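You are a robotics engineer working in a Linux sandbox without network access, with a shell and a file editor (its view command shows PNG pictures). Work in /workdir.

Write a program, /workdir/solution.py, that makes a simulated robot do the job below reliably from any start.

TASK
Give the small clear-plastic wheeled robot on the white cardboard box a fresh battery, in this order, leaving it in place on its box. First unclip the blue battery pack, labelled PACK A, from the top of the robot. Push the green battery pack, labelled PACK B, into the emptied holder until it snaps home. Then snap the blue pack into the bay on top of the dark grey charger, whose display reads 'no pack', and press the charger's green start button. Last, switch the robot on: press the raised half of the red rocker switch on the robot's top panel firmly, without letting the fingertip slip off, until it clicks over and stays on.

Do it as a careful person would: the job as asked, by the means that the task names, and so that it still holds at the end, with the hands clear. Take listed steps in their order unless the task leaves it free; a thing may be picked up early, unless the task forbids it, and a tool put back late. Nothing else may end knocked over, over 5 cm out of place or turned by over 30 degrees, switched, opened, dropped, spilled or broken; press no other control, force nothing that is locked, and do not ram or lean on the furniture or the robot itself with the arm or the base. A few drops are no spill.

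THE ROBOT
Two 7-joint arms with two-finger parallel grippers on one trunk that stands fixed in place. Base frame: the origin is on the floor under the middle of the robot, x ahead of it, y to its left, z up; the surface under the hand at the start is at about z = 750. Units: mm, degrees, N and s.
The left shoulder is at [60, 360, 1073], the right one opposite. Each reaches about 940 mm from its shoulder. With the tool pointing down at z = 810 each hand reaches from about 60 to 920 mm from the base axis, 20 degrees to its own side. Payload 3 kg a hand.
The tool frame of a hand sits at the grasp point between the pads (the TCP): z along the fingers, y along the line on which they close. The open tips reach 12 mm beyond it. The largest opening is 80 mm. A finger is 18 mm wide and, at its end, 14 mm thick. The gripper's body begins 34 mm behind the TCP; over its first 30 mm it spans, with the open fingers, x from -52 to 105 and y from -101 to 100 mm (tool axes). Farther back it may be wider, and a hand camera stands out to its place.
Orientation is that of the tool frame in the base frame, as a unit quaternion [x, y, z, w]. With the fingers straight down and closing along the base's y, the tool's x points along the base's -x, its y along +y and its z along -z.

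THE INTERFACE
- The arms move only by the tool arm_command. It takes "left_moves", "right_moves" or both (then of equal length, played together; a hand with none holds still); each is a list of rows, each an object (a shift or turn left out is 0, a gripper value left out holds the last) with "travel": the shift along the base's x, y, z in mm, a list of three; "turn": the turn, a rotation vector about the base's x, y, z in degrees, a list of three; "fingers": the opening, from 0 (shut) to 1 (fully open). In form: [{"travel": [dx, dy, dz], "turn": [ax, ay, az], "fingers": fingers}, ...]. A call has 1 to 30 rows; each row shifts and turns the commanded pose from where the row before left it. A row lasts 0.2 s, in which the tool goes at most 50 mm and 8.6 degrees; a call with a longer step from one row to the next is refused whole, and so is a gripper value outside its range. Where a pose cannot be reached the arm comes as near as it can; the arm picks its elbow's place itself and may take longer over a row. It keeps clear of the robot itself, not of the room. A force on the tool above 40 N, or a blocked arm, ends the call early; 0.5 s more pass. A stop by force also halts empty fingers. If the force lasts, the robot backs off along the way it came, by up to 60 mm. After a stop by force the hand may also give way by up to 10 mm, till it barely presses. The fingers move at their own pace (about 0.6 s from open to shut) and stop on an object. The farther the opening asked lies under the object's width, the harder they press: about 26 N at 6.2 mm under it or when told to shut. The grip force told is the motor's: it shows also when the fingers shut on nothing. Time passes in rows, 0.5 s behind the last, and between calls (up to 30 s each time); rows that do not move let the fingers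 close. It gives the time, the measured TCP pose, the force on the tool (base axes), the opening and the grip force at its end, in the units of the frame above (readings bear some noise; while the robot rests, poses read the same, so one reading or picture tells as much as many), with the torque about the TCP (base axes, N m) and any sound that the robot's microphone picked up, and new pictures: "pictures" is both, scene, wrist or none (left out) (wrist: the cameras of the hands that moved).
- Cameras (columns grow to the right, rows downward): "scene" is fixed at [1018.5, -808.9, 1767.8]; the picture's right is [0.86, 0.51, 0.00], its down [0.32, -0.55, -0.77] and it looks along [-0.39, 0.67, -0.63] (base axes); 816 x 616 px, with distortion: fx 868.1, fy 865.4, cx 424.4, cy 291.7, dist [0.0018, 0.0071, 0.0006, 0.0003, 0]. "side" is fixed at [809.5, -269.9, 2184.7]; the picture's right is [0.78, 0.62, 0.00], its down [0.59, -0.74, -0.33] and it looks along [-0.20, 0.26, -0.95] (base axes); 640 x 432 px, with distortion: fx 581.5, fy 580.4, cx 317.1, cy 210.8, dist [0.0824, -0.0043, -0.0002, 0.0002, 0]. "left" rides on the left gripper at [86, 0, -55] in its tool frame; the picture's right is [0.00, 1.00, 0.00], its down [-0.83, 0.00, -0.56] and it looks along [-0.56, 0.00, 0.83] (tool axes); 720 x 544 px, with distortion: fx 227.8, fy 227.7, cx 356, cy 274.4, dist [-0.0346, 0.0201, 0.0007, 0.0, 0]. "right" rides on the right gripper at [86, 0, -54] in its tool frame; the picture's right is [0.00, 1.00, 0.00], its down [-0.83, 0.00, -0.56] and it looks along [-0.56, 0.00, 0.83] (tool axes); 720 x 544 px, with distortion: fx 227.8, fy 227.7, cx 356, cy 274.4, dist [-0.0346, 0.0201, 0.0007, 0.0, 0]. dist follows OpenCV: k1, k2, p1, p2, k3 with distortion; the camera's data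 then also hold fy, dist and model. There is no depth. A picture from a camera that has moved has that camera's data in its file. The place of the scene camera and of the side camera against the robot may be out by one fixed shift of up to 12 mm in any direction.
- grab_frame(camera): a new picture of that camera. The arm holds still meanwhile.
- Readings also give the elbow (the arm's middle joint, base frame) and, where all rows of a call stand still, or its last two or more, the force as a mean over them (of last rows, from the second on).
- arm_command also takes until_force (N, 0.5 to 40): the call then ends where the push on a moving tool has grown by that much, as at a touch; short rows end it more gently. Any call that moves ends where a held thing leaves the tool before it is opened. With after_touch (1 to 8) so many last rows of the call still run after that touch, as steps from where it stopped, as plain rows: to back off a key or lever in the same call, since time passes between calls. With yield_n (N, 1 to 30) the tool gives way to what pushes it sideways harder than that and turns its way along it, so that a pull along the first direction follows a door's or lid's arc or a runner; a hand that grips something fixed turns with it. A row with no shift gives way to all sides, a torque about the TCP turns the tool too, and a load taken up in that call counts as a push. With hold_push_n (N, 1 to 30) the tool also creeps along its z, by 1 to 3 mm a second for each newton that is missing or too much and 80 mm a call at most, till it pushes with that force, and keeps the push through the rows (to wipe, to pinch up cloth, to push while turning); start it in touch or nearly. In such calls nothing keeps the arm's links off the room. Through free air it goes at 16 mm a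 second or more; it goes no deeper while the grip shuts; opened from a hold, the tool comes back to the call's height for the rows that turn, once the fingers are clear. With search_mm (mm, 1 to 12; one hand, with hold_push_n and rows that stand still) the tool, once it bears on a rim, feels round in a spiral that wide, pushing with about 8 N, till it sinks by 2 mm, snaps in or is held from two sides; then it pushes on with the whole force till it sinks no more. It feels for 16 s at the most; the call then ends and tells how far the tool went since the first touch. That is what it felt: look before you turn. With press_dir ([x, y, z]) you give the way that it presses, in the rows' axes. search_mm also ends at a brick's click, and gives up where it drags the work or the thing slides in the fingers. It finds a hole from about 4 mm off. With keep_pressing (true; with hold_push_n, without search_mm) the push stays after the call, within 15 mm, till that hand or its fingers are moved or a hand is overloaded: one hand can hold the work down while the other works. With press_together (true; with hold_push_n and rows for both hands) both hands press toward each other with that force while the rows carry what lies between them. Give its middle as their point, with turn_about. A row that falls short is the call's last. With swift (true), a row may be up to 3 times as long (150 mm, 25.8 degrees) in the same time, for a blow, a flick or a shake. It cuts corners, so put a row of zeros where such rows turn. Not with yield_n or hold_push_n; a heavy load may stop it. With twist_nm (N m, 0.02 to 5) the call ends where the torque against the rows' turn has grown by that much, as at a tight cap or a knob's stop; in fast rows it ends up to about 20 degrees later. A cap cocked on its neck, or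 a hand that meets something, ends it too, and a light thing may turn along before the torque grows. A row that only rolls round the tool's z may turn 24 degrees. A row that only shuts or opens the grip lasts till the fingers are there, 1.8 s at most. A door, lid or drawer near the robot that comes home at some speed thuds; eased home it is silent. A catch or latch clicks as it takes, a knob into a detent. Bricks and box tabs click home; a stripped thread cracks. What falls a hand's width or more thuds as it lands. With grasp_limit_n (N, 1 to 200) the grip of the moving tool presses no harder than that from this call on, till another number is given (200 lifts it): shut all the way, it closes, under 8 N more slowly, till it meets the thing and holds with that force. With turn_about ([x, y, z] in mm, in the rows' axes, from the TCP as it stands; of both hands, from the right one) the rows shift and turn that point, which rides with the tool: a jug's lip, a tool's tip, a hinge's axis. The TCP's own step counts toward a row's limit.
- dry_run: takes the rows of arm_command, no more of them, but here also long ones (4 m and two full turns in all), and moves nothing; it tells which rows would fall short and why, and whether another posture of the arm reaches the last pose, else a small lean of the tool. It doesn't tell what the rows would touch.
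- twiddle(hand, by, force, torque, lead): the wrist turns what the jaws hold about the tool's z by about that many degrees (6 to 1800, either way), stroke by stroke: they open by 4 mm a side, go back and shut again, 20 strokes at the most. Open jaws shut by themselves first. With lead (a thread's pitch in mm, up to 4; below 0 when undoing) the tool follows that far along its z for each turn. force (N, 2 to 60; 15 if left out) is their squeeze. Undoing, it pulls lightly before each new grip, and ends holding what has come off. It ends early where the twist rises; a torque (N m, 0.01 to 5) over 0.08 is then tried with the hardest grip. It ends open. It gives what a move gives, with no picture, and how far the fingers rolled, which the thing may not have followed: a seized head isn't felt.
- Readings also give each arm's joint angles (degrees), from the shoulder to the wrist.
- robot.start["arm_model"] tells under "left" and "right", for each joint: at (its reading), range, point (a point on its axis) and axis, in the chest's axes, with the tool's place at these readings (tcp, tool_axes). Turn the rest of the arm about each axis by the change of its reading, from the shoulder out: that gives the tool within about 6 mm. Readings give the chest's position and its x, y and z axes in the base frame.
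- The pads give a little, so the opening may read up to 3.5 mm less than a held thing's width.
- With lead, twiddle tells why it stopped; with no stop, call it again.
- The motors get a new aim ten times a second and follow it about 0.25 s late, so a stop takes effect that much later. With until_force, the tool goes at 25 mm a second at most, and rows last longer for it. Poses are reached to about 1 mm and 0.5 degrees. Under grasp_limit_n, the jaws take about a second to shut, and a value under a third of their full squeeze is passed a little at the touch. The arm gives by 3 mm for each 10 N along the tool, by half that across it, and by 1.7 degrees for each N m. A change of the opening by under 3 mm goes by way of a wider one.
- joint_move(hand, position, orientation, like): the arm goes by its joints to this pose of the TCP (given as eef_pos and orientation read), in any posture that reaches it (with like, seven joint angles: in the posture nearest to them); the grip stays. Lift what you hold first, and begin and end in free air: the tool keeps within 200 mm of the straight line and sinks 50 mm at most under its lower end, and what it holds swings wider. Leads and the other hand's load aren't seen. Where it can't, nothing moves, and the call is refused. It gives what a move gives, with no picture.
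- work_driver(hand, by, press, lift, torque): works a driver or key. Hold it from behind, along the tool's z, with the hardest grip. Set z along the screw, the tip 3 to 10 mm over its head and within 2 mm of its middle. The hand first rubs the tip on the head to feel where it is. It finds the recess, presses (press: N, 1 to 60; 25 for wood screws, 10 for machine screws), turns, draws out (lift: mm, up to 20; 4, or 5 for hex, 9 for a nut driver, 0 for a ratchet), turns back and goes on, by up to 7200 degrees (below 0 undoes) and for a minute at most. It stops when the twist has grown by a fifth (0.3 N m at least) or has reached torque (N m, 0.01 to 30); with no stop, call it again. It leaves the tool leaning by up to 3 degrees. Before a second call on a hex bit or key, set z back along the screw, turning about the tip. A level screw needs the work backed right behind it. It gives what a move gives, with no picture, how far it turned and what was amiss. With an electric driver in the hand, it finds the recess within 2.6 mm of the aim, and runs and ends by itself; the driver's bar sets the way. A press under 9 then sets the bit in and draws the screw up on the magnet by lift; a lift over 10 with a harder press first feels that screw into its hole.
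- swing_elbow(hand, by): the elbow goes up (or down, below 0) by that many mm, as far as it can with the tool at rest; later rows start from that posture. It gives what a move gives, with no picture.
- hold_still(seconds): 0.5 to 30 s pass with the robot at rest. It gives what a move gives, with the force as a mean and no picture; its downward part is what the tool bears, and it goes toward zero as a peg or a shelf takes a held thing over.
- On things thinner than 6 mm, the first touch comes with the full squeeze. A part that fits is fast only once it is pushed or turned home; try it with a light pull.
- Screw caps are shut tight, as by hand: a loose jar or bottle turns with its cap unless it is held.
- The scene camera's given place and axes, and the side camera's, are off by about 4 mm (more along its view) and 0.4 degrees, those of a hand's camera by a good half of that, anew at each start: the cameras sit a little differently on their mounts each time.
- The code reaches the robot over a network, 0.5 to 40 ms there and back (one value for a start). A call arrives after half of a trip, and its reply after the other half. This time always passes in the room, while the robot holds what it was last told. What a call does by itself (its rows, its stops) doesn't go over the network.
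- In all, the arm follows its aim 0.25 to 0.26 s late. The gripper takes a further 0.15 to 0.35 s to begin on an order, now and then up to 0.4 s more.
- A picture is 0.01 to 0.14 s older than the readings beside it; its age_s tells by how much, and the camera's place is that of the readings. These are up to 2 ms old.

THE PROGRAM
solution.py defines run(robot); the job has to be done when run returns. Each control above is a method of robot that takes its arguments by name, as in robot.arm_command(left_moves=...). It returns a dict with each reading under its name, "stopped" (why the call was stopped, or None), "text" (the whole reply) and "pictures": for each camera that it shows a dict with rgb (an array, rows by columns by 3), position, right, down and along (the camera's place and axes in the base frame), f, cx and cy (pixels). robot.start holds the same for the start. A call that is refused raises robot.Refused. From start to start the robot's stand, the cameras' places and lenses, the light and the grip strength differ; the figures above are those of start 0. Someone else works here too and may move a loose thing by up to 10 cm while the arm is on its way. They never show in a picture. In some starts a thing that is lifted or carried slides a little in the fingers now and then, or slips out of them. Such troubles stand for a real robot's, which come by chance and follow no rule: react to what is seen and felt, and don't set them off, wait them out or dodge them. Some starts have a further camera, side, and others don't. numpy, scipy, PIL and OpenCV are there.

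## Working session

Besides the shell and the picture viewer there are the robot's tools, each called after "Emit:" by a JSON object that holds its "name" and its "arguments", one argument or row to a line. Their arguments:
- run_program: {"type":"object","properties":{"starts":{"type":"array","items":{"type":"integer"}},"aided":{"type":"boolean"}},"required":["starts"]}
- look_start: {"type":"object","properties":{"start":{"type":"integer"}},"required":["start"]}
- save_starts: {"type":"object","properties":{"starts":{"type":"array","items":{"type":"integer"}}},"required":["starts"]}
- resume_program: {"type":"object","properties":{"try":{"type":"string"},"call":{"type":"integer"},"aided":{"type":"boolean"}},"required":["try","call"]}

Start 0 reads:
time: 0.0
left_eef_pos: [581.8, 327.1, 1219.0]
left_orientation: [0.0, 1.0, 0.0, 0.0]
left_ft_force: [0.1, -0.6, 0.0]
left_moment: [-0.01, -0.03, -0.01]
left_grip_width: 79.8
left_grip_force: 0.0
left_joint angles: [1.3, -7.0, 2.1, 104.9, 0.3, 82.2, 3.4]
left_elbow: [101.0, 352.9, 1397.9]
right_eef_pos: [537.5, -139.6, 1203.4]
right_orientation: [0.0, 1.0, 0.0, 0.0]
right_ft_force: [0.3, 0.2, 0.0]
right_moment: [0.03, -0.01, 0.01]
right_grip_width: 79.8
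right_grip_force: 0.0
right_joint angles: [19.6, -6.6, 4.9, 106.7, 0.6, 79.9, 24.3]
right_elbow: [100.2, -337.3, 1396.9]
chest position: [-0.0, -0.1, 1073.0]
chest axes: [[1.0, -0.0002, 0.0], [0.0002, 1.0, 0.0], [0.0, 0.0, 1.0]]
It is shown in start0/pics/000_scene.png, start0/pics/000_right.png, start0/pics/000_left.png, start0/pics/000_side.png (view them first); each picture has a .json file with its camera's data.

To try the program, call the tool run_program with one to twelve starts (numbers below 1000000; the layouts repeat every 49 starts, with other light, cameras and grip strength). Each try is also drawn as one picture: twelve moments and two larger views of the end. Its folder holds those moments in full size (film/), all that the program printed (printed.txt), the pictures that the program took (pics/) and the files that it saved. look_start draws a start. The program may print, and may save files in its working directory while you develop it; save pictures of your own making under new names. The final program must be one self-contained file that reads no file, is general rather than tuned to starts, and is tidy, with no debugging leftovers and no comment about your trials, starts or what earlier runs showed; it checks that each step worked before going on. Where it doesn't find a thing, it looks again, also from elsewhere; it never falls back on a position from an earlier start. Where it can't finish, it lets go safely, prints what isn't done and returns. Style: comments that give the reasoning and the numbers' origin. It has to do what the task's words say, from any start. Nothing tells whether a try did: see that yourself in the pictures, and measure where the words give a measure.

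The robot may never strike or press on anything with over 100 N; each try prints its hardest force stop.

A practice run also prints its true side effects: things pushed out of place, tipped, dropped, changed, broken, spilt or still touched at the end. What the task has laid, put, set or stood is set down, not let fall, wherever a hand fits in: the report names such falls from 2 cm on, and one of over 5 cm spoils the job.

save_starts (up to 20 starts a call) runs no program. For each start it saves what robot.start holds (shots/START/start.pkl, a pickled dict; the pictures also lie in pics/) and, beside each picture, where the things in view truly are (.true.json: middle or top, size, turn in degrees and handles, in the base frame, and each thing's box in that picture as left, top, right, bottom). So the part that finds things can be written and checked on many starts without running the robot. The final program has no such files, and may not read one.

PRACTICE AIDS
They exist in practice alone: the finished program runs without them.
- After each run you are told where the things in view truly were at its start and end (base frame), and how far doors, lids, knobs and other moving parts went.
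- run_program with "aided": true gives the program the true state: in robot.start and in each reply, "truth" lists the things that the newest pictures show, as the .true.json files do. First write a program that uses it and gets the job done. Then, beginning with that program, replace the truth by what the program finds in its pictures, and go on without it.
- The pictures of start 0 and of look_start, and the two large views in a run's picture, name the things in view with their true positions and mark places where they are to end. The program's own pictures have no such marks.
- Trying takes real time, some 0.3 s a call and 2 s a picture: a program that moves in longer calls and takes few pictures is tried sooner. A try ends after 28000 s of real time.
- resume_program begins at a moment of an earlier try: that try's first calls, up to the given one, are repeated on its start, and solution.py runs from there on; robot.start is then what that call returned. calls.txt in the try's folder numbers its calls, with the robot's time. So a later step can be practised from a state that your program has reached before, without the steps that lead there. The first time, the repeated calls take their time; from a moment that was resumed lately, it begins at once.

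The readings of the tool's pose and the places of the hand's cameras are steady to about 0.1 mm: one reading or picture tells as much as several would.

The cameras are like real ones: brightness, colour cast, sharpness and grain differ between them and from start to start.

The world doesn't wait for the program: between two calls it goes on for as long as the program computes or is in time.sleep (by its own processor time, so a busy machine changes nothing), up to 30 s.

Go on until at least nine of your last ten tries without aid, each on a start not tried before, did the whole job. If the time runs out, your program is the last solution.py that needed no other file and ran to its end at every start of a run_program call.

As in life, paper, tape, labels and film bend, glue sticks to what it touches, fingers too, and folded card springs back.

```bash
cd /workdir; ls -laR . | head -50; cat start0/pics/*.json; nproc; free -g; python3 -c "import cv2, scipy, numpy; print(cv2.__version__, scipy.__version__, numpy.__version__)"; pip list 2>/dev/null
```

```text
.:
total 16
drwxr-xr-x  4 agent agent 4096 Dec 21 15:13 .
drwxr-xr-x 22 root  root  4096 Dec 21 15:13 ..
drwxr-xr-x  2 agent agent 4096 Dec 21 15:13 pics
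drwxr-xr-x  3 agent agent 4096 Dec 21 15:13 start0

./pics:
total 8
drwxr-xr-x 2 agent agent 4096 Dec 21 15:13 .
drwxr-xr-x 4 agent agent 4096 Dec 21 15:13 ..

./start0:
total 12
drwxr-xr-x 3 agent agent 4096 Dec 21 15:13 .
drwxr-xr-x 4 agent agent 4096 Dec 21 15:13 ..
drwxr-xr-x 2 agent agent 4096 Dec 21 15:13 pics

./start0/pics:
total 1880
drwxr-xr-x 2 agent agent   4096 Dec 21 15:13 .
drwxr-xr-x 3 agent agent   4096 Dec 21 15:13 ..
-rw-r--r-- 1 agent agent    269 Jan  1  1970 000_left.json
-rw-r--r-- 1 agent agent 460099 Jan  1  1970 000_left.png
-rw-r--r-- 1 agent agent    270 Jan  1  1970 000_right.json
-rw-r--r-- 1 agent agent 447569 Jan  1  1970 000_right.png
-rw-r--r-- 1 agent agent    272 Jan  1  1970 000_scene.json
-rw-r--r-- 1 agent agent 610525 Jan  1  1970 000_scene.png
-rw-r--r-- 1 agent agent    271 Jan  1  1970 000_side.json
-rw-r--r-- 1 agent agent 369930 Jan  1  1970 000_side.png
{"position": [496.0, 326.7, 1273.8], "right": [0.0002, 1.0, -0.0013], "down": [0.8272, 0.0005, 0.5619], "along": [0.5619, -0.0012, -0.8272], "f": 227.8, "cx": 356.0, "cy": 274.4, "fy": 227.7, "dist": [-0.0346, 0.0201, 0.0007, 0.0, 0], "model": "radial", "age_s": 0.039}{"position": [451.5, -140.2, 1258.6], "right": [0.0003, 1.0, -0.0011], "down": [0.8272, 0.0004, 0.5618], "along": [0.5618, -0.0011, -0.8272], "f": 227.8, "cx": 356.0, "cy": 274.4, "fy": 227.7, "dist": [-0.0346, 0.0201, 0.0007, 0.0, 0], "model": "radial", "age_s": 0.031}{"position": [1018.5, -808.9, 1767.8], "right": [0.8617, 0.5074, 0.0], "down": [0.3212, -0.5456, -0.774], "along": [-0.3927, 0.667, -0.6331], "f": 868.1, "cx": 424.4, "cy": 291.7, "fy": 865.4, "dist": [0.0018, 0.0071, 0.0006, 0.0003, 0], "model": "radial", "age_s": 0.037}{"position": [809.5, -269.9, 2184.7], "right": [0.783, 0.622, 0.0], "down": [0.5879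, -0.74, -0.3267], "along": [-0.2032, 0.2558, -0.9451], "f": 581.5, "cx": 317.1, "cy": 210.8, "fy": 580.4, "dist": [0.0824, -0.0043, -0.0002, 0.0002, 0], "model": "radial", "age_s": 0.036}2
               total        used        free      shared  buff/cache   available
Mem:               3           0           3           0           0           3
Swap:              0           0           0
4.12.0 1.16.1 2.3.5
```

View /workdir/start0/pics/000_scene.png

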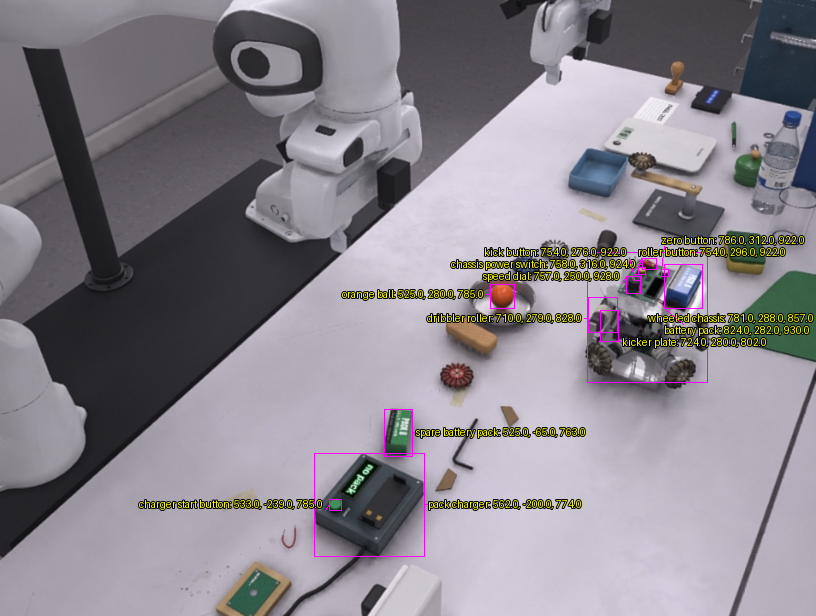

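View /workdir/start0/pics/000_right.png

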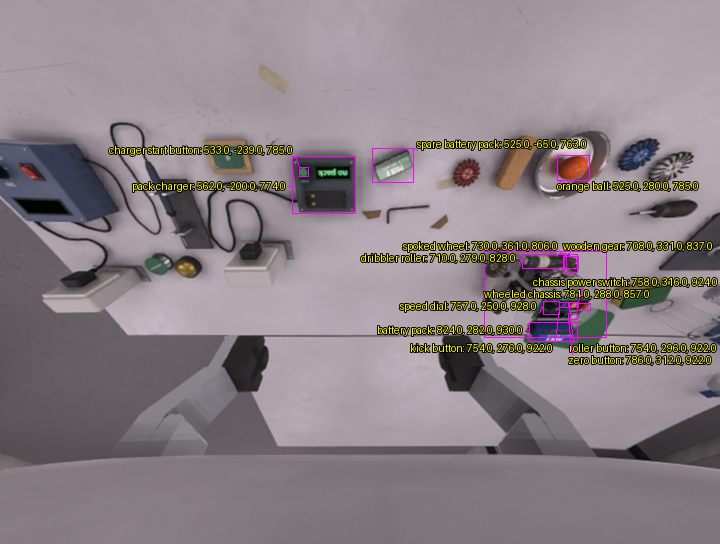

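View /workdir/start0/pics/000_left.png

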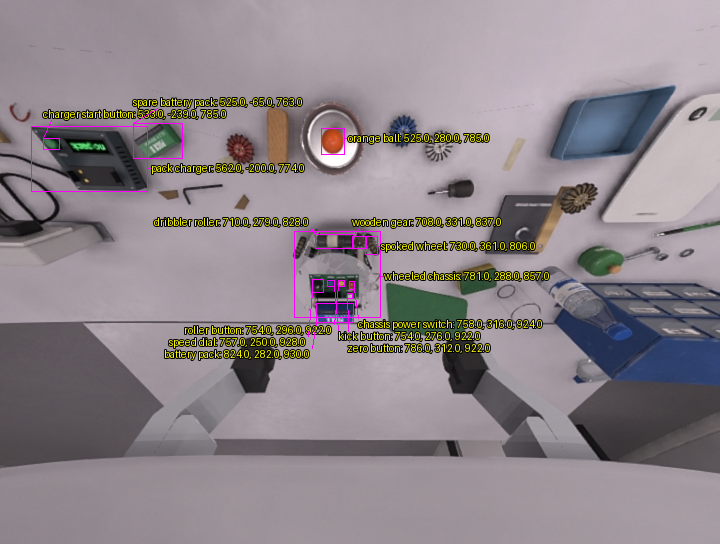

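View /workdir/start0/pics/000_side.png

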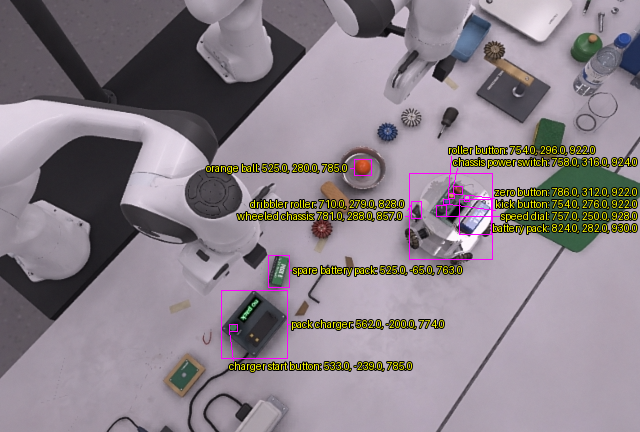

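Emit:
{"name": "save_starts", "arguments": {
  "starts": [0,1,2,3,4,5,6,7,8,9,10,11,12,13,14,15,16,17,18,19]
}}

```text
shots/0: start.pkl, pics/000_scene.true.json, pics/000_right.true.json, pics/000_left.true.json, pics/000_side.true.json
shots/1: start.pkl, pics/000_scene.true.json, pics/000_right.true.json, pics/000_left.true.json, pics/000_side.true.json
shots/2: start.pkl, pics/000_scene.true.json, pics/000_right.true.json, pics/000_left.true.json, pics/000_side.true.json
shots/3: start.pkl, pics/000_scene.true.json, pics/000_right.true.json, pics/000_left.true.json, pics/000_side.true.json
shots/4: start.pkl, pics/000_scene.true.json, pics/000_right.true.json, pics/000_left.true.json, pics/000_side.true.json
shots/5: start.pkl, pics/000_scene.true.json, pics/000_right.true.json, pics/000_left.true.json, pics/000_side.true.json
shots/6: start.pkl, pics/000_scene.true.json, pics/000_right.true.json, pics/000_left.true.json, pics/000_side.true.json
shots/7: start.pkl, pics/000_scene.true.json, pics/000_right.true.json, pics/000_left.true.json, pics/000_side.true.json
shots/8: start.pkl, pics/000_scene.true.json, pics/000_right.true.json, pics/000_left.true.json, pics/000_side.true.json
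shots/9: start.pkl, pics/000_scene.true.json, pics/000_right.true.json, pics/000_left.true.json, pics/000_side.true.json
shots/10: start.pkl, pics/000_scene.true.json, pics/000_right.true.json, pics/000_left.true.json, pics/000_side.true.json
shots/11: start.pkl, pics/000_scene.true.json, pics/000_right.true.json, pics/000_left.true.json, pics/000_side.true.json
shots/12: start.pkl, pics/000_scene.true.json, pics/000_right.true.json, pics/000_left.true.json, pics/000_side.true.json
shots/13: start.pkl, pics/000_scene.true.json, pics/000_right.true.json, pics/000_left.true.json, pics/000_side.true.json
shots/14: start.pkl, pics/000_scene.true.json, pics/000_right.true.json, pics/000_left.true.json, pics/000_side.true.json
shots/15: start.pkl, pics/000_scene.true.json, pics/000_right.true.json, pics/000_left.true.json, pics/000_side.true.json
shots/16: start.pkl, pics/000_scene.true.json, pics/000_right.true.json, pics/000_left.true.json, pics/000_side.true.json
shots/17: start.pkl, pics/000_scene.true.json, pics/000_right.true.json, pics/000_left.true.json, pics/000_side.true.json
shots/18: start.pkl, pics/000_scene.true.json, pics/000_right.true.json, pics/000_left.true.json, pics/000_side.true.json
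shots/19: start.pkl, pics/000_scene.true.json, pics/000_right.true.json, pics/000_left.true.json, pics/000_side.true.json
```

```bash
cd /workdir; ls shots/0 shots/0/pics; cat shots/0/pics/000_scene.true.json; echo; python3 -c "
import pickle
d=pickle.load(open('shots/0/start.pkl','rb'))
for k,v in d.items():
    if k=='pictures':
        for c,p in v.items(): print(c,{a:(b if a!='rgb' else b.shape) for a,b in p.items()})
    else: print(k,repr(v))
"
```

```text
shots/0:
pics
start.pkl

shots/0/pics:
000_left.json
000_left.png
000_left.true.json
000_right.json
000_right.png
000_right.true.json
000_scene.json
000_scene.png
000_scene.true.json
000_side.json
000_side.png
000_side.true.json
{"time_s": 0.0, "things": [{"name": "wheeled chassis", "centre": [781.0, 288.0, 857.0], "size": [185.0, 174.0, 141.0], "yaw": -90.0, "tilt": 0, "foot_top_z": [787.0, 928.0], "box": [587, 252, 707, 382]}, {"name": "pack charger", "centre": [562.0, -200.0, 774.0], "size": [120.0, 105.0, 48.0], "yaw": -90.0, "tilt": 0, "foot_top_z": [750.0, 798.0], "box": [314, 453, 424, 556]}, {"name": "charger start button", "centre": [533.0, -239.0, 785.0], "handles": [[533.0, -239.0, 791.0]], "moves": "slides", "axis": [0.0, 0.0, -1.0], "now": -0.0, "shut_open": [0.0, 2.0], "box": [329, 499, 341, 510]}, {"name": "chassis power switch", "centre": [758.0, 316.0, 924.0], "handles": [[759.0, 316.0, 926.0]], "moves": "turns", "axis": [0.0, -1.0, 0.0], "pivot": [758.0, 316.0, 923.0], "now": -12.0, "shut_open": [-12.0, 12.0], "box": [642, 258, 656, 269]}, {"name": "roller button", "centre": [754.0, 296.0, 922.0], "handles": [[754.0, 296.0, 925.0]], "moves": "slides", "axis": [0.0, 0.0, -1.0], "now": -0.0, "shut_open": [0.0, 2.0], "box": [638, 267, 645, 274]}, {"name": "kick button", "centre": [754.0, 276.0, 922.0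], "handles": [[754.0, 276.0, 925.0]], "moves": "slides", "axis": [0.0, 0.0, -1.0], "now": -0.0, "shut_open": [0.0, 2.0], "box": [633, 274, 641, 280]}, {"name": "speed dial", "centre": [757.0, 250.0, 928.0], "moves": "turns", "axis": [0.0, 0.0, -1.0], "pivot": [757.0, 250.0, 920.0], "now": 0.0, "shut_open": [0.0, 270.0], "box": [626, 276, 640, 293]}, {"name": "zero button", "centre": [786.0, 312.0, 922.0], "handles": [[786.0, 312.0, 925.0]], "moves": "slides", "axis": [0.0, 0.0, -1.0], "now": -0.0, "shut_open": [0.0, 2.0], "box": [661, 269, 668, 276]}, {"name": "battery pack", "centre": [824.0, 282.0, 930.0], "size": [72.0, 34.0, 26.0], "yaw": -90.0, "tilt": 0, "foot_top_z": [917.0, 943.0], "box": [664, 264, 702, 308]}, {"name": "wooden gear", "centre": [708.0, 331.0, 837.0], "handles": [[708.0, 331.0, 839.0]], "moves": "turns", "axis": [0.0, 0.0, 1.0], "pivot": [708.0, 331.0, 839.0], "now": 0.0, "shut_open": [0.0, 360.0]}, {"name": "dribbler roller", "centre": [710.0, 279.0, 828.0], "handles": [[710.0, 273.0, 828.0]], "moves": "turns", "axis": [0.0, -1.0, 0.0], "pivot": [710.0, 280.0, 828.0], "now": -0.0, "shut_open": [0.0, 360.0], "box": [588, 297, 617, 332]}, {"name": "spoked wheel", "centre": [730.0, 361.0, 806.0], "handles": [[729.0, 363.0, 806.0]], "moves": "turns", "axis": [-0.53, 0.85, 0.0], "pivot": [730.0, 361.0, 806.0], "now": 0.0, "shut_open": [0.0, 360.0]}, {"name": "orange ball", "centre": [525.0, 280.0, 785.0], "size": [43.0, 43.0, 43.0], "yaw": -90.0, "tilt": 0, "foot_top_z": [764.0, 807.0], "box": [490, 284, 514, 308]}, {"name": "kicker plate", "centre": [724.0, 280.0, 802.0], "moves": "slides", "axis": [-1.0, 0.0, 0.0], "now": -0.0, "shut_open": [0.0, 12.0], "box": [600, 310, 618, 341]}, {"name": "spare battery pack", "centre": [525.0, -65.0, 763.0], "size":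 [72.0, 34.0, 26.0], "yaw": -66.0, "tilt": 0, "foot_top_z": [750.0, 776.0], "box": [384, 409, 412, 456]}]}
stopped None
text 'time: 0.0\nleft_eef_pos: [581.8, 327.1, 1219.0]\nleft_orientation: [0.0, 1.0, 0.0, 0.0]\nleft_ft_force: [0.1, -0.6, 0.0]\nleft_moment: [-0.01, -0.03, -0.01]\nleft_grip_width: 79.8\nleft_grip_force: 0.0\nleft_joint angles: [1.3, -7.0, 2.1, 104.9, 0.3, 82.2, 3.4]\nleft_elbow: [101.0, 352.9, 1397.9]\nright_eef_pos: [537.5, -139.6, 1203.4]\nright_orientation: [0.0, 1.0, 0.0, 0.0]\nright_ft_force: [0.3, 0.2, 0.0]\nright_moment: [0.03, -0.01, 0.01]\nright_grip_width: 79.8\nright_grip_force: 0.0\nright_joint angles: [19.6, -6.6, 4.9, 106.7, 0.6, 79.9, 24.3]\nright_elbow: [100.2, -337.3, 1396.9]\nchest position: [-0.0, -0.1, 1073.0]\nchest axes: [[1.0, -0.0002, 0.0], [0.0002, 1.0, 0.0], [0.0, 0.0, 1.0]]'
time 0.0
left_eef_pos [581.8, 327.1, 1219.0]
left_orientation [0.0, 1.0, 0.0, 0.0]
left_ft_force [0.1, -0.6, 0.0]
left_moment [-0.01, -0.03, -0.01]
left_grip_width 79.8
left_grip_force 0.0
left_joint angles [1.3, -7.0, 2.1, 104.9, 0.3, 82.2, 3.4]
left_elbow [101.0, 352.9, 1397.9]
right_eef_pos [537.5, -139.6, 1203.4]
right_orientation [0.0, 1.0, 0.0, 0.0]
right_ft_force [0.3, 0.2, 0.0]
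right_moment [0.03, -0.01, 0.01]
right_grip_width 79.8
right_grip_force 0.0
right_joint angles [19.6, -6.6, 4.9, 106.7, 0.6, 79.9, 24.3]
right_elbow [100.2, -337.3, 1396.9]
chest position [-0.0, -0.1, 1073.0]
chest axes [[1.0, -0.0002, 0.0], [0.0002, 1.0, 0.0], [0.0, 0.0, 1.0]]
scene {'position': array([1018.5, -808.9, 1767.8]), 'right': array([0.8617, 0.5074, 0.    ]), 'down': array([ 0.3212, -0.5456, -0.774 ]), 'along': array([-0.3927,  0.667 , -0.6331]), 'f': 868.1, 'cx': 424.4, 'cy': 291.7, 'fy': 865.4, 'dist': array([0.0018, 0.0071, 0.0006, 0.0003, 0.    ]), 'model': 'radial', 'age_s': 0.037, 'rgb': (616, 816, 3)}
right {'position': array([ 451.5, -140.2, 1258.6]), 'right': array([ 3.0e-04,  1.0e+00, -1.1e-03]), 'down': array([8.272e-01, 4.000e-04, 5.618e-01]), 'along': array([ 0.5618, -0.0011, -0.8272]), 'f': 227.8, 'cx': 356.0, 'cy': 274.4, 'fy': 227.7, 'dist': array([-0.0346,  0.0201,  0.0007,  0.    ,  0.    ]), 'model': 'radial', 'age_s': 0.031, 'rgb': (544, 720, 3)}
left {'position': array([ 496. ,  326.7, 1273.8]), 'right': array([ 2.0e-04,  1.0e+00, -1.3e-03]), 'down': array([8.272e-01, 5.000e-04, 5.619e-01]), 'along': array([ 0.5619, -0.0012, -0.8272]), 'f': 227.8, 'cx': 356.0, 'cy': 274.4, 'fy': 227.7, 'dist': array([-0.0346,  0.0201,  0.0007,  0.    ,  0.    ]), 'model': 'radial', 'age_s': 0.039, 'rgb': (544, 720, 3)}
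side {'position': array([ 809.5, -269.9, 2184.7]), 'right': array([0.783, 0.622, 0.   ]), 'down': array([ 0.5879, -0.74  , -0.3267]), 'along': array([-0.2032,  0.2558, -0.9451]), 'f': 581.5, 'cx': 317.1, 'cy': 210.8, 'fy': 580.4, 'dist': array([ 0.0824, -0.0043, -0.0002,  0.0002,  0.    ]), 'model': 'radial', 'age_s': 0.036, 'rgb': (432, 640, 3)}
arm_model {'left': {'at': [1.31, -7.03, 2.14, 104.87, 0.26, 82.15, 3.38], 'range': [[-164.0, 164.0], [-99.0, 99.0], [-164.0, 164.0], [6.0, 174.0], [-164.0, 164.0], [-33.0, 179.0], [-209.0, 119.0]], 'point': [[60.0, 360.0, 0.0], [60.0, 360.0, 0.0], [21.4, 360.9, 313.6], [103.1, 355.9, 323.7], [494.0, 332.3, 353.0], [494.0, 332.3, 353.0], [581.9, 327.1, 246.0]], 'axis': [[0.0, 0.0, -1.0], [0.0228, 0.9997, 0.0], [0.1223, -0.0028, -0.9925], [0.0599, 0.9982, 0.0046], [-0.9889, 0.0587, 0.1366], [0.0593, 0.9982, 0.0], [0.0, 0.0, 1.0]], 'slides': [False, False, False, False, False, False, False], 'tcp': [581.9, 327.1, 146.0], 'tool_axes': [[-1.0, 0.0002, 0.0], [0.0002, 1.0, 0.0], [0.0, 0.0, -1.0]]}, 'right': {'at': [19.57, -6.64, 4.88, 106.71, 0.57, 79.91, 24.33], 'range': [[-164.0, 164.0], [-99.0, 99.0], [-164.0, 164.0], [6.0, 174.0], [-164.0, 164.0], [-33.0, 179.0], [-209.0, 119.0]], 'point': [[60.0, -360.0, 0.0], [60.0, -360.0, 0.0], [25.5, -372.2, 313.9], [100.1, -338.3, 323.4], [457.5, -175.9, 337.4], [457.5, -175.9, 337.4], [537.7, -139.6, 230.4]], 'axis': [[0.0, 0.0, 1.0], [-0.3349, 0.9422, 0.0], [-0.109, -0.0388, 0.9933], [-0.4134, 0.9105, -0.0099], [0.8972, 0.4055, -0.1751], [-0.4118, 0.9113, 0.0], [0.0, 0.0, -1.0]], 'slides': [False, False, False, False, False, False, False], 'tcp': [537.7, -139.6, 130.4], 'tool_axes': [[-1.0, 0.0002, 0.0], [0.0002, 1.0, 0.0], [0.0, 0.0, -1.0]]}}
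```

Emit:
{"name": "save_starts", "arguments": {
  "starts": [20,21,22,23,24,25,26,27,28,29,30,31,32,33,34,35,36,37,38,39]
}}

```text
shots/20: start.pkl, pics/000_scene.true.json, pics/000_right.true.json, pics/000_left.true.json, pics/000_side.true.json
shots/21: start.pkl, pics/000_scene.true.json, pics/000_right.true.json, pics/000_left.true.json, pics/000_side.true.json
shots/22: start.pkl, pics/000_scene.true.json, pics/000_right.true.json, pics/000_left.true.json, pics/000_side.true.json
shots/23: start.pkl, pics/000_scene.true.json, pics/000_right.true.json, pics/000_left.true.json, pics/000_side.true.json
shots/24: start.pkl, pics/000_scene.true.json, pics/000_right.true.json, pics/000_left.true.json, pics/000_side.true.json
shots/25: start.pkl, pics/000_scene.true.json, pics/000_right.true.json, pics/000_left.true.json, pics/000_side.true.json
shots/26: start.pkl, pics/000_scene.true.json, pics/000_right.true.json, pics/000_left.true.json, pics/000_side.true.json
shots/27: start.pkl, pics/000_scene.true.json, pics/000_right.true.json, pics/000_left.true.json, pics/000_side.true.json
shots/28: start.pkl, pics/000_scene.true.json, pics/000_right.true.json, pics/000_left.true.json, pics/000_side.true.json
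shots/29: start.pkl, pics/000_scene.true.json, pics/000_right.true.json, pics/000_left.true.json, pics/000_side.true.json
shots/30: start.pkl, pics/000_scene.true.json, pics/000_right.true.json, pics/000_left.true.json, pics/000_side.true.json
shots/31: start.pkl, pics/000_scene.true.json, pics/000_right.true.json, pics/000_left.true.json, pics/000_side.true.json
shots/32: start.pkl, pics/000_scene.true.json, pics/000_right.true.json, pics/000_left.true.json, pics/000_side.true.json
shots/33: start.pkl, pics/000_scene.true.json, pics/000_right.true.json, pics/000_left.true.json, pics/000_side.true.json
shots/34: start.pkl, pics/000_scene.true.json, pics/000_right.true.json, pics/000_left.true.json, pics/000_side.true.json
shots/35: start.pkl, pics/000_scene.true.json, pics/000_right.true.json, pics/000_left.true.json, pics/000_side.true.json
shots/36: start.pkl, pics/000_scene.true.json, pics/000_right.true.json, pics/000_left.true.json, pics/000_side.true.json
shots/37: start.pkl, pics/000_scene.true.json, pics/000_right.true.json, pics/000_left.true.json, pics/000_side.true.json
shots/38: start.pkl, pics/000_scene.true.json, pics/000_right.true.json, pics/000_left.true.json, pics/000_side.true.json
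shots/39: start.pkl, pics/000_scene.true.json, pics/000_right.true.json, pics/000_left.true.json, pics/000_side.true.json
```

```bash
cd /workdir; cat > /tmp/tab.py <<'E'
import json,glob,pickle,os
for s in range(49):
    if not os.path.exists(f'shots/{s}'): continue
    T={}
    for f in glob.glob(f'shots/{s}/pics/*.true.json'):
        for t in json.load(open(f))['things']: T[t['name']]=t
    d=pickle.load(open(f'shots/{s}/start.pkl','rb'))
    def g(n):
        t=T.get(n)
        if not t: return 'None'
        return f"{[int(x) for x in t['centre']]} {t.get('yaw','')}"
    print(s,'ch',g('wheeled chassis'),'A',g('battery pack'),'chg',g('pack charger'),'B',g('spare battery pack'),'sw',g('chassis power switch'),T['chassis power switch']['now'] if 'chassis power switch' in T else None, 'L',d['left_eef_pos'],'R',d['right_eef_pos'],list(d['pictures'].keys())[3:], {c:p['rgb'].shape[:2] for c,p in d['pictures'].items() if c in('left','scene')}, d['pictures']['left']['f'])
E
python3 /tmp/tab.py
```

```text
0 ch [781, 288, 857] -90.0 A [824, 282, 930] -90.0 chg [562, -200, 774] -90.0 B [525, -65, 763] -66.0 sw [758, 316, 924]  -12.0 L [581.8, 327.1, 1219.0] R [537.5, -139.6, 1203.4] ['side'] {'scene': (616, 816), 'left': (544, 720)} 227.8
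1 ch [881, 238, 857] -90.0 A [924, 232, 930] -90.0 chg [662, -250, 774] -90.0 B None sw [858, 266, 924]  -12.0 L [604.8, 271.2, 1205.2] R [591.9, -235.2, 1236.1] ['side'] {'scene': (616, 816), 'left': (544, 720)} 227.8
2 ch [881, 288, 857] -90.0 A None chg [662, -200, 774] -90.0 B None sw [858, 316, 924]  -12.0 L [487.7, 282.4, 1190.4] R [599.4, -195.6, 1266.4] ['side'] {'scene': (616, 816), 'left': (544, 720)} 227.8
3 ch [831, 338, 857] -90.0 A [874, 332, 930] -90.0 chg [613, -150, 774] -90.0 B [575, -15, 763] -66.0 sw [808, 366, 924]  -12.0 L [556.1, 328.2, 1221.0] R [610.4, -70.6, 1193.4] ['side'] {'scene': (616, 816), 'left': (544, 720)} 227.8
4 ch [831, 288, 857] -90.0 A None chg [613, -200, 774] -90.0 B None sw [808, 316, 924]  -12.0 L [471.1, 256.6, 1218.9] R [468.1, -127.9, 1252.7] ['side'] {'scene': (616, 816), 'left': (544, 720)} 227.8
5 ch [781, 288, 857] -90.0 A None chg [562, -200, 774] -90.0 B None sw [758, 316, 924]  -12.0 L [465.4, 295.7, 1253.6] R [476.8, -89.3, 1259.6] ['side'] {'scene': (616, 816), 'left': (544, 720)} 227.8
6 ch [881, 238, 857] -90.0 A None chg [662, -250, 774] -90.0 B None sw [858, 266, 924]  -12.0 L [556.1, 306.6, 1269.5] R [477.7, -200.5, 1282.8] ['side'] {'scene': (616, 816), 'left': (544, 720)} 227.8
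7 ch [881, 288, 857] -90.0 A None chg [662, -200, 774] -90.0 B None sw [858, 316, 924]  -12.0 L [510.2, 338.3, 1267.4] R [508.5, -192.8, 1276.3] ['side'] {'scene': (616, 816), 'left': (544, 720)} 227.8
8 ch [831, 338, 857] -90.0 A None chg [612, -150, 774] -90.0 B None sw [808, 366, 924]  -12.0 L [456.0, 246.5, 1196.9] R [591.0, -147.7, 1259.1] ['side'] {'scene': (616, 816), 'left': (544, 720)} 227.8
9 ch [831, 288, 857] -90.0 A None chg [612, -200, 774] -90.0 B None sw [808, 316, 924]  -12.0 L [512.8, 316.8, 1212.5] R [645.3, -252.0, 1237.2] ['side'] {'scene': (616, 816), 'left': (544, 720)} 227.8
10 ch [781, 288, 857] -90.0 A [824, 282, 930] -90.0 chg [562, -200, 774] -90.0 B None sw [758, 316, 924]  -12.0 L [565.2, 365.5, 1277.3] R [559.7, -215.1, 1223.6] ['side'] {'scene': (616, 816), 'left': (544, 720)} 227.8
11 ch [881, 238, 857] -90.0 A None chg [662, -250, 774] -90.0 B None sw [858, 266, 924]  -12.0 L [548.9, 205.2, 1265.8] R [596.7, -232.2, 1260.3] ['side'] {'scene': (616, 816), 'left': (544, 720)} 227.8
12 ch [881, 288, 857] -90.0 A None chg [662, -200, 774] -90.0 B [625, -65, 763] -66.0 sw [858, 316, 924]  -12.0 L [505.9, 314.0, 1246.9] R [576.1, -185.2, 1176.7] ['side'] {'scene': (616, 816), 'left': (544, 720)} 227.8
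13 ch [831, 338, 857] -90.0 A None chg [613, -150, 774] -90.0 B None sw [808, 366, 924]  -12.0 L [476.0, 292.2, 1246.1] R [471.8, -111.3, 1280.9] ['side'] {'scene': (616, 816), 'left': (544, 720)} 227.8
14 ch [831, 288, 857] -90.0 A [874, 282, 930] -90.0 chg [612, -200, 774] -90.0 B None sw [808, 316, 924]  -12.0 L [570.4, 258.1, 1180.0] R [520.6, -152.9, 1220.5] ['side'] {'scene': (616, 816), 'left': (544, 720)} 227.8
15 ch [781, 288, 857] -90.0 A [824, 282, 930] -90.0 chg [563, -200, 774] -90.0 B None sw [758, 316, 924]  -12.0 L [578.9, 343.5, 1224.4] R [476.6, -91.0, 1231.8] ['side'] {'scene': (616, 816), 'left': (544, 720)} 227.8
16 ch [881, 238, 857] -90.0 A None chg [662, -250, 774] -90.0 B None sw [858, 266, 924]  -12.0 L [504.0, 253.7, 1222.2] R [532.5, -247.5, 1219.0] ['side'] {'scene': (616, 816), 'left': (544, 720)} 227.8
17 ch [881, 288, 857] -90.0 A None chg [663, -200, 774] -90.0 B [625, -65, 763] -66.0 sw [858, 316, 924]  -12.0 L [535.7, 355.7, 1195.6] R [572.0, -141.3, 1186.1] ['side'] {'scene': (616, 816), 'left': (544, 720)} 227.8
18 ch [831, 338, 857] -90.0 A [874, 332, 930] -90.0 chg [613, -150, 774] -90.0 B [575, -15, 763] -66.0 sw [808, 366, 924]  -12.0 L [549.6, 396.5, 1214.5] R [507.4, -111.2, 1190.8] ['side'] {'scene': (616, 816), 'left': (544, 720)} 227.8
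19 ch [831, 288, 857] -90.0 A None chg [612, -200, 774] -90.0 B [575, -65, 763] -66.0 sw [808, 316, 924]  -12.0 L [541.4, 260.8, 1265.0] R [512.0, -111.2, 1177.6] ['side'] {'scene': (616, 816), 'left': (544, 720)} 227.8
20 ch [781, 288, 857] -90.0 A [824, 282, 930] -90.0 chg [562, -200, 774] -90.0 B None sw [758, 316, 924]  -12.0 L [516.5, 307.3, 1224.4] R [504.0, -192.8, 1235.3] ['side'] {'scene': (616, 816), 'left': (544, 720)} 227.8
21 ch [881, 238, 857] -90.0 A None chg [662, -250, 774] -90.0 B None sw [858, 266, 924]  -12.0 L [486.9, 243.0, 1191.3] R [547.3, -178.7, 1218.9] ['side'] {'scene': (616, 816), 'left': (544, 720)} 227.8
22 ch [881, 288, 857] -90.0 A None chg [663, -200, 774] -90.0 B [625, -65, 763] -66.0 sw [858, 316, 924]  -12.0 L [457.7, 302.6, 1258.5] R [627.5, -136.7, 1207.1] ['side'] {'scene': (616, 816), 'left': (544, 720)} 227.8
23 ch [831, 338, 857] -90.0 A None chg [612, -150, 774] -90.0 B None sw [808, 366, 924]  -12.0 L [403.5, 318.1, 1220.6] R [525.7, -116.4, 1253.7] ['side'] {'scene': (616, 816), 'left': (544, 720)} 227.8
24 ch [831, 288, 857] -90.0 A [874, 282, 930] -90.0 chg [612, -200, 774] -90.0 B [575, -65, 763] -66.0 sw [808, 316, 924]  -12.0 L [568.4, 315.9, 1253.7] R [621.4, -126.2, 1190.2] ['side'] {'scene': (616, 816), 'left': (544, 720)} 227.8
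25 ch [781, 288, 857] -90.0 A [824, 282, 930] -90.0 chg [562, -200, 774] -90.0 B None sw [758, 316, 924]  -12.0 L [506.1, 349.5, 1231.3] R [606.8, -134.5, 1201.9] ['side'] {'scene': (616, 816), 'left': (544, 720)} 227.8
26 ch [881, 238, 857] -90.0 A None chg [662, -250, 774] -90.0 B None sw [858, 266, 924]  -12.0 L [606.1, 248.0, 1265.6] R [662.2, -199.1, 1207.2] ['side'] {'scene': (616, 816), 'left': (544, 720)} 227.8
27 ch [881, 288, 857] -90.0 A None chg [662, -200, 774] -90.0 B None sw [858, 316, 924]  -12.0 L [496.8, 342.9, 1213.0] R [543.6, -117.3, 1255.2] ['side'] {'scene': (616, 816), 'left': (544, 720)} 227.8
28 ch [831, 338, 857] -90.0 A None chg [612, -150, 774] -90.0 B None sw [808, 366, 924]  -12.0 L [534.4, 418.7, 1236.4] R [560.9, -156.3, 1270.5] ['side'] {'scene': (616, 816), 'left': (544, 720)} 227.8
29 ch [831, 288, 857] -90.0 A None chg [612, -200, 774] -90.0 B None sw [808, 316, 924]  -12.0 L [542.4, 287.2, 1262.1] R [588.2, -210.1, 1276.5] ['side'] {'scene': (616, 816), 'left': (544, 720)} 227.8
30 ch [881, 238, 857] -90.0 A None chg [662, -250, 774] -90.0 B None sw [858, 266, 924]  -12.0 L [546.2, 232.0, 1271.3] R [526.6, -254.9, 1278.7] ['side'] {'scene': (616, 816), 'left': (544, 720)} 227.8
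31 ch [881, 288, 857] -90.0 A None chg [663, -200, 774] -90.0 B None sw [858, 316, 924]  -12.0 L [501.1, 299.9, 1260.7] R [474.2, -101.8, 1282.3] ['side'] {'scene': (616, 816), 'left': (544, 720)} 227.8
32 ch [831, 338, 857] -90.0 A None chg [613, -150, 774] -90.0 B None sw [808, 366, 924]  -12.0 L [534.2, 293.1, 1269.0] R [529.0, -88.5, 1211.8] ['side'] {'scene': (616, 816), 'left': (544, 720)} 227.8
33 ch [831, 288, 857] -90.0 A None chg [612, -200, 774] -90.0 B None sw [808, 316, 924]  -12.0 L [495.3, 249.5, 1230.4] R [621.0, -132.6, 1236.6] ['side'] {'scene': (616, 816), 'left': (544, 720)} 227.8
34 ch [881, 288, 857] -90.0 A None chg [662, -200, 774] -90.0 B None sw [858, 316, 924]  -12.0 L [519.7, 360.8, 1224.7] R [501.0, -114.0, 1259.2] ['side'] {'scene': (616, 816), 'left': (544, 720)} 227.8
35 ch [831, 338, 857] -90.0 A None chg [613, -150, 774] -90.0 B None sw [808, 366, 924]  -12.0 L [492.8, 366.1, 1176.3] R [596.7, -120.3, 1204.6] ['side'] {'scene': (616, 816), 'left': (544, 720)} 227.8
36 ch [831, 288, 857] -90.0 A [874, 282, 930] -90.0 chg [612, -200, 774] -90.0 B None sw [808, 316, 924]  -12.0 L [616.3, 327.8, 1198.3] R [494.5, -171.8, 1191.9] ['side'] {'scene': (616, 816), 'left': (544, 720)} 227.8
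37 ch [881, 288, 857] -90.0 A None chg [662, -200, 774] -90.0 B None sw [858, 316, 924]  -12.0 L [466.8, 318.6, 1239.9] R [612.2, -187.6, 1240.8] ['side'] {'scene': (616, 816), 'left': (544, 720)} 227.8
38 ch [831, 338, 857] -90.0 A [874, 332, 930] -90.0 chg [612, -150, 774] -90.0 B None sw [808, 366, 924]  -12.0 L [563.6, 326.6, 1231.7] R [632.7, -174.6, 1197.8] ['side'] {'scene': (616, 816), 'left': (544, 720)} 227.8
39 ch [831, 288, 857] -90.0 A None chg [612, -200, 774] -90.0 B None sw [808, 316, 924]  -12.0 L [439.8, 273.8, 1234.9] R [556.4, -213.6, 1232.8] ['side'] {'scene': (616, 816), 'left': (544, 720)} 227.8
```

```bash
cd /workdir; mkdir -p /tmp/v; cat > /tmp/mont.py <<'E'
import sys,cv2,numpy as np
def mont(ims,cols,w):
    out=[]
    for im in ims:
        h=int(w*0.755)
        out.append(cv2.resize(im,(w,h),interpolation=cv2.INTER_AREA))
    while len(out)%cols: out.append(np.zeros_like(out[0]))
    return np.vstack([np.hstack(out[i:i+cols]) for i in range(0,len(out),cols)])
if __name__=='__main__':
    o=sys.argv[1]; cols=int(sys.argv[2]); w=int(sys.argv[3])
    cv2.imwrite(o,mont([cv2.imread(f) for f in sys.argv[4:]],cols,w))
E
python3 /tmp/mont.py /tmp/v/a.png 3 660 shots/{1,2,3,4,5,6,7,8,9}/pics/000_scene.png
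```

```text
(no output)
```

View /tmp/v/a.png

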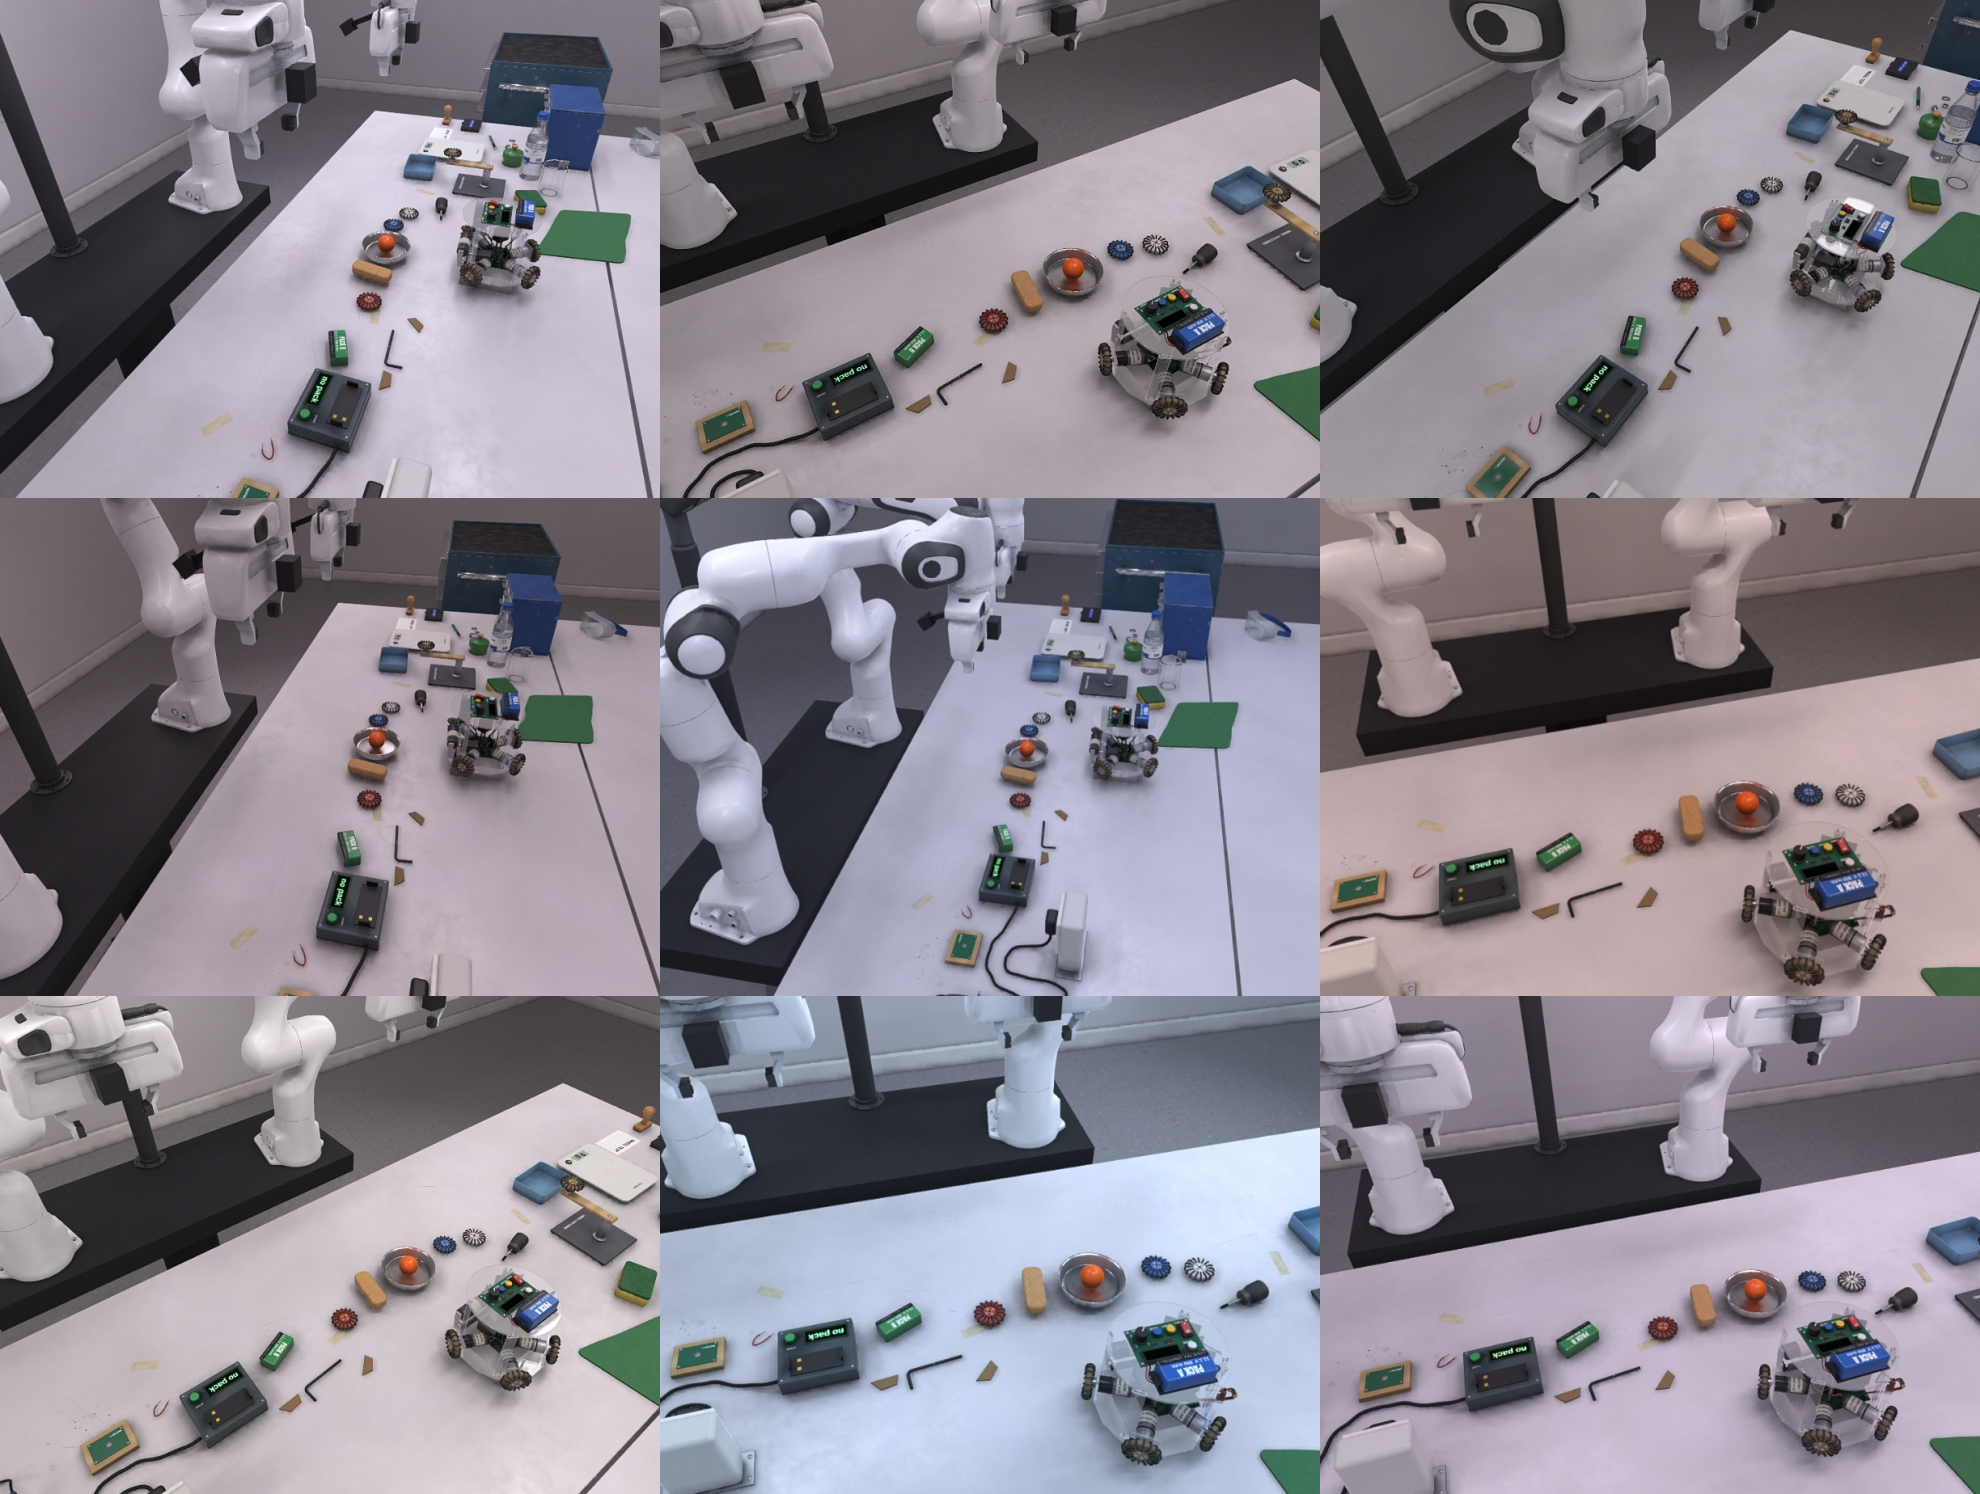

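```bash
cd /workdir; cat > /tmp/crop.py <<'E'
import json,cv2,numpy as np,sys
def proj(c,P):
    d=np.array(P,float)-c['position']; x=d@c['right']/(d@c['along']); y=d@c['down']/(d@c['along'])
    return c['cx']+c['f']*x,c['cy']+c['fy']*y
rows=[]
for name,r in (('wheeled chassis',100),('pack charger',100)):
  ims=[]
  for s in (6,8,9):
    im=cv2.imread(f'shots/{s}/pics/000_scene.png'); c=json.load(open(f'shots/{s}/pics/000_scene.json'))
    t=[t for t in json.load(open(f'shots/{s}/pics/000_scene.true.json'))['things'] if t['name']==name][0]
    u,v=proj(c,t['centre'])
    if name=='pack charger': u+=40
    ims.append(cv2.resize(cv2.getRectSubPix(im,(2*r,2*r),(u,v)),(660,660),interpolation=cv2.INTER_CUBIC))
  rows.append(np.hstack(ims))
cv2.imwrite('/tmp/v/a.png',np.vstack(rows))
E
python3 /tmp/crop.py
```

```text
(no output)
```

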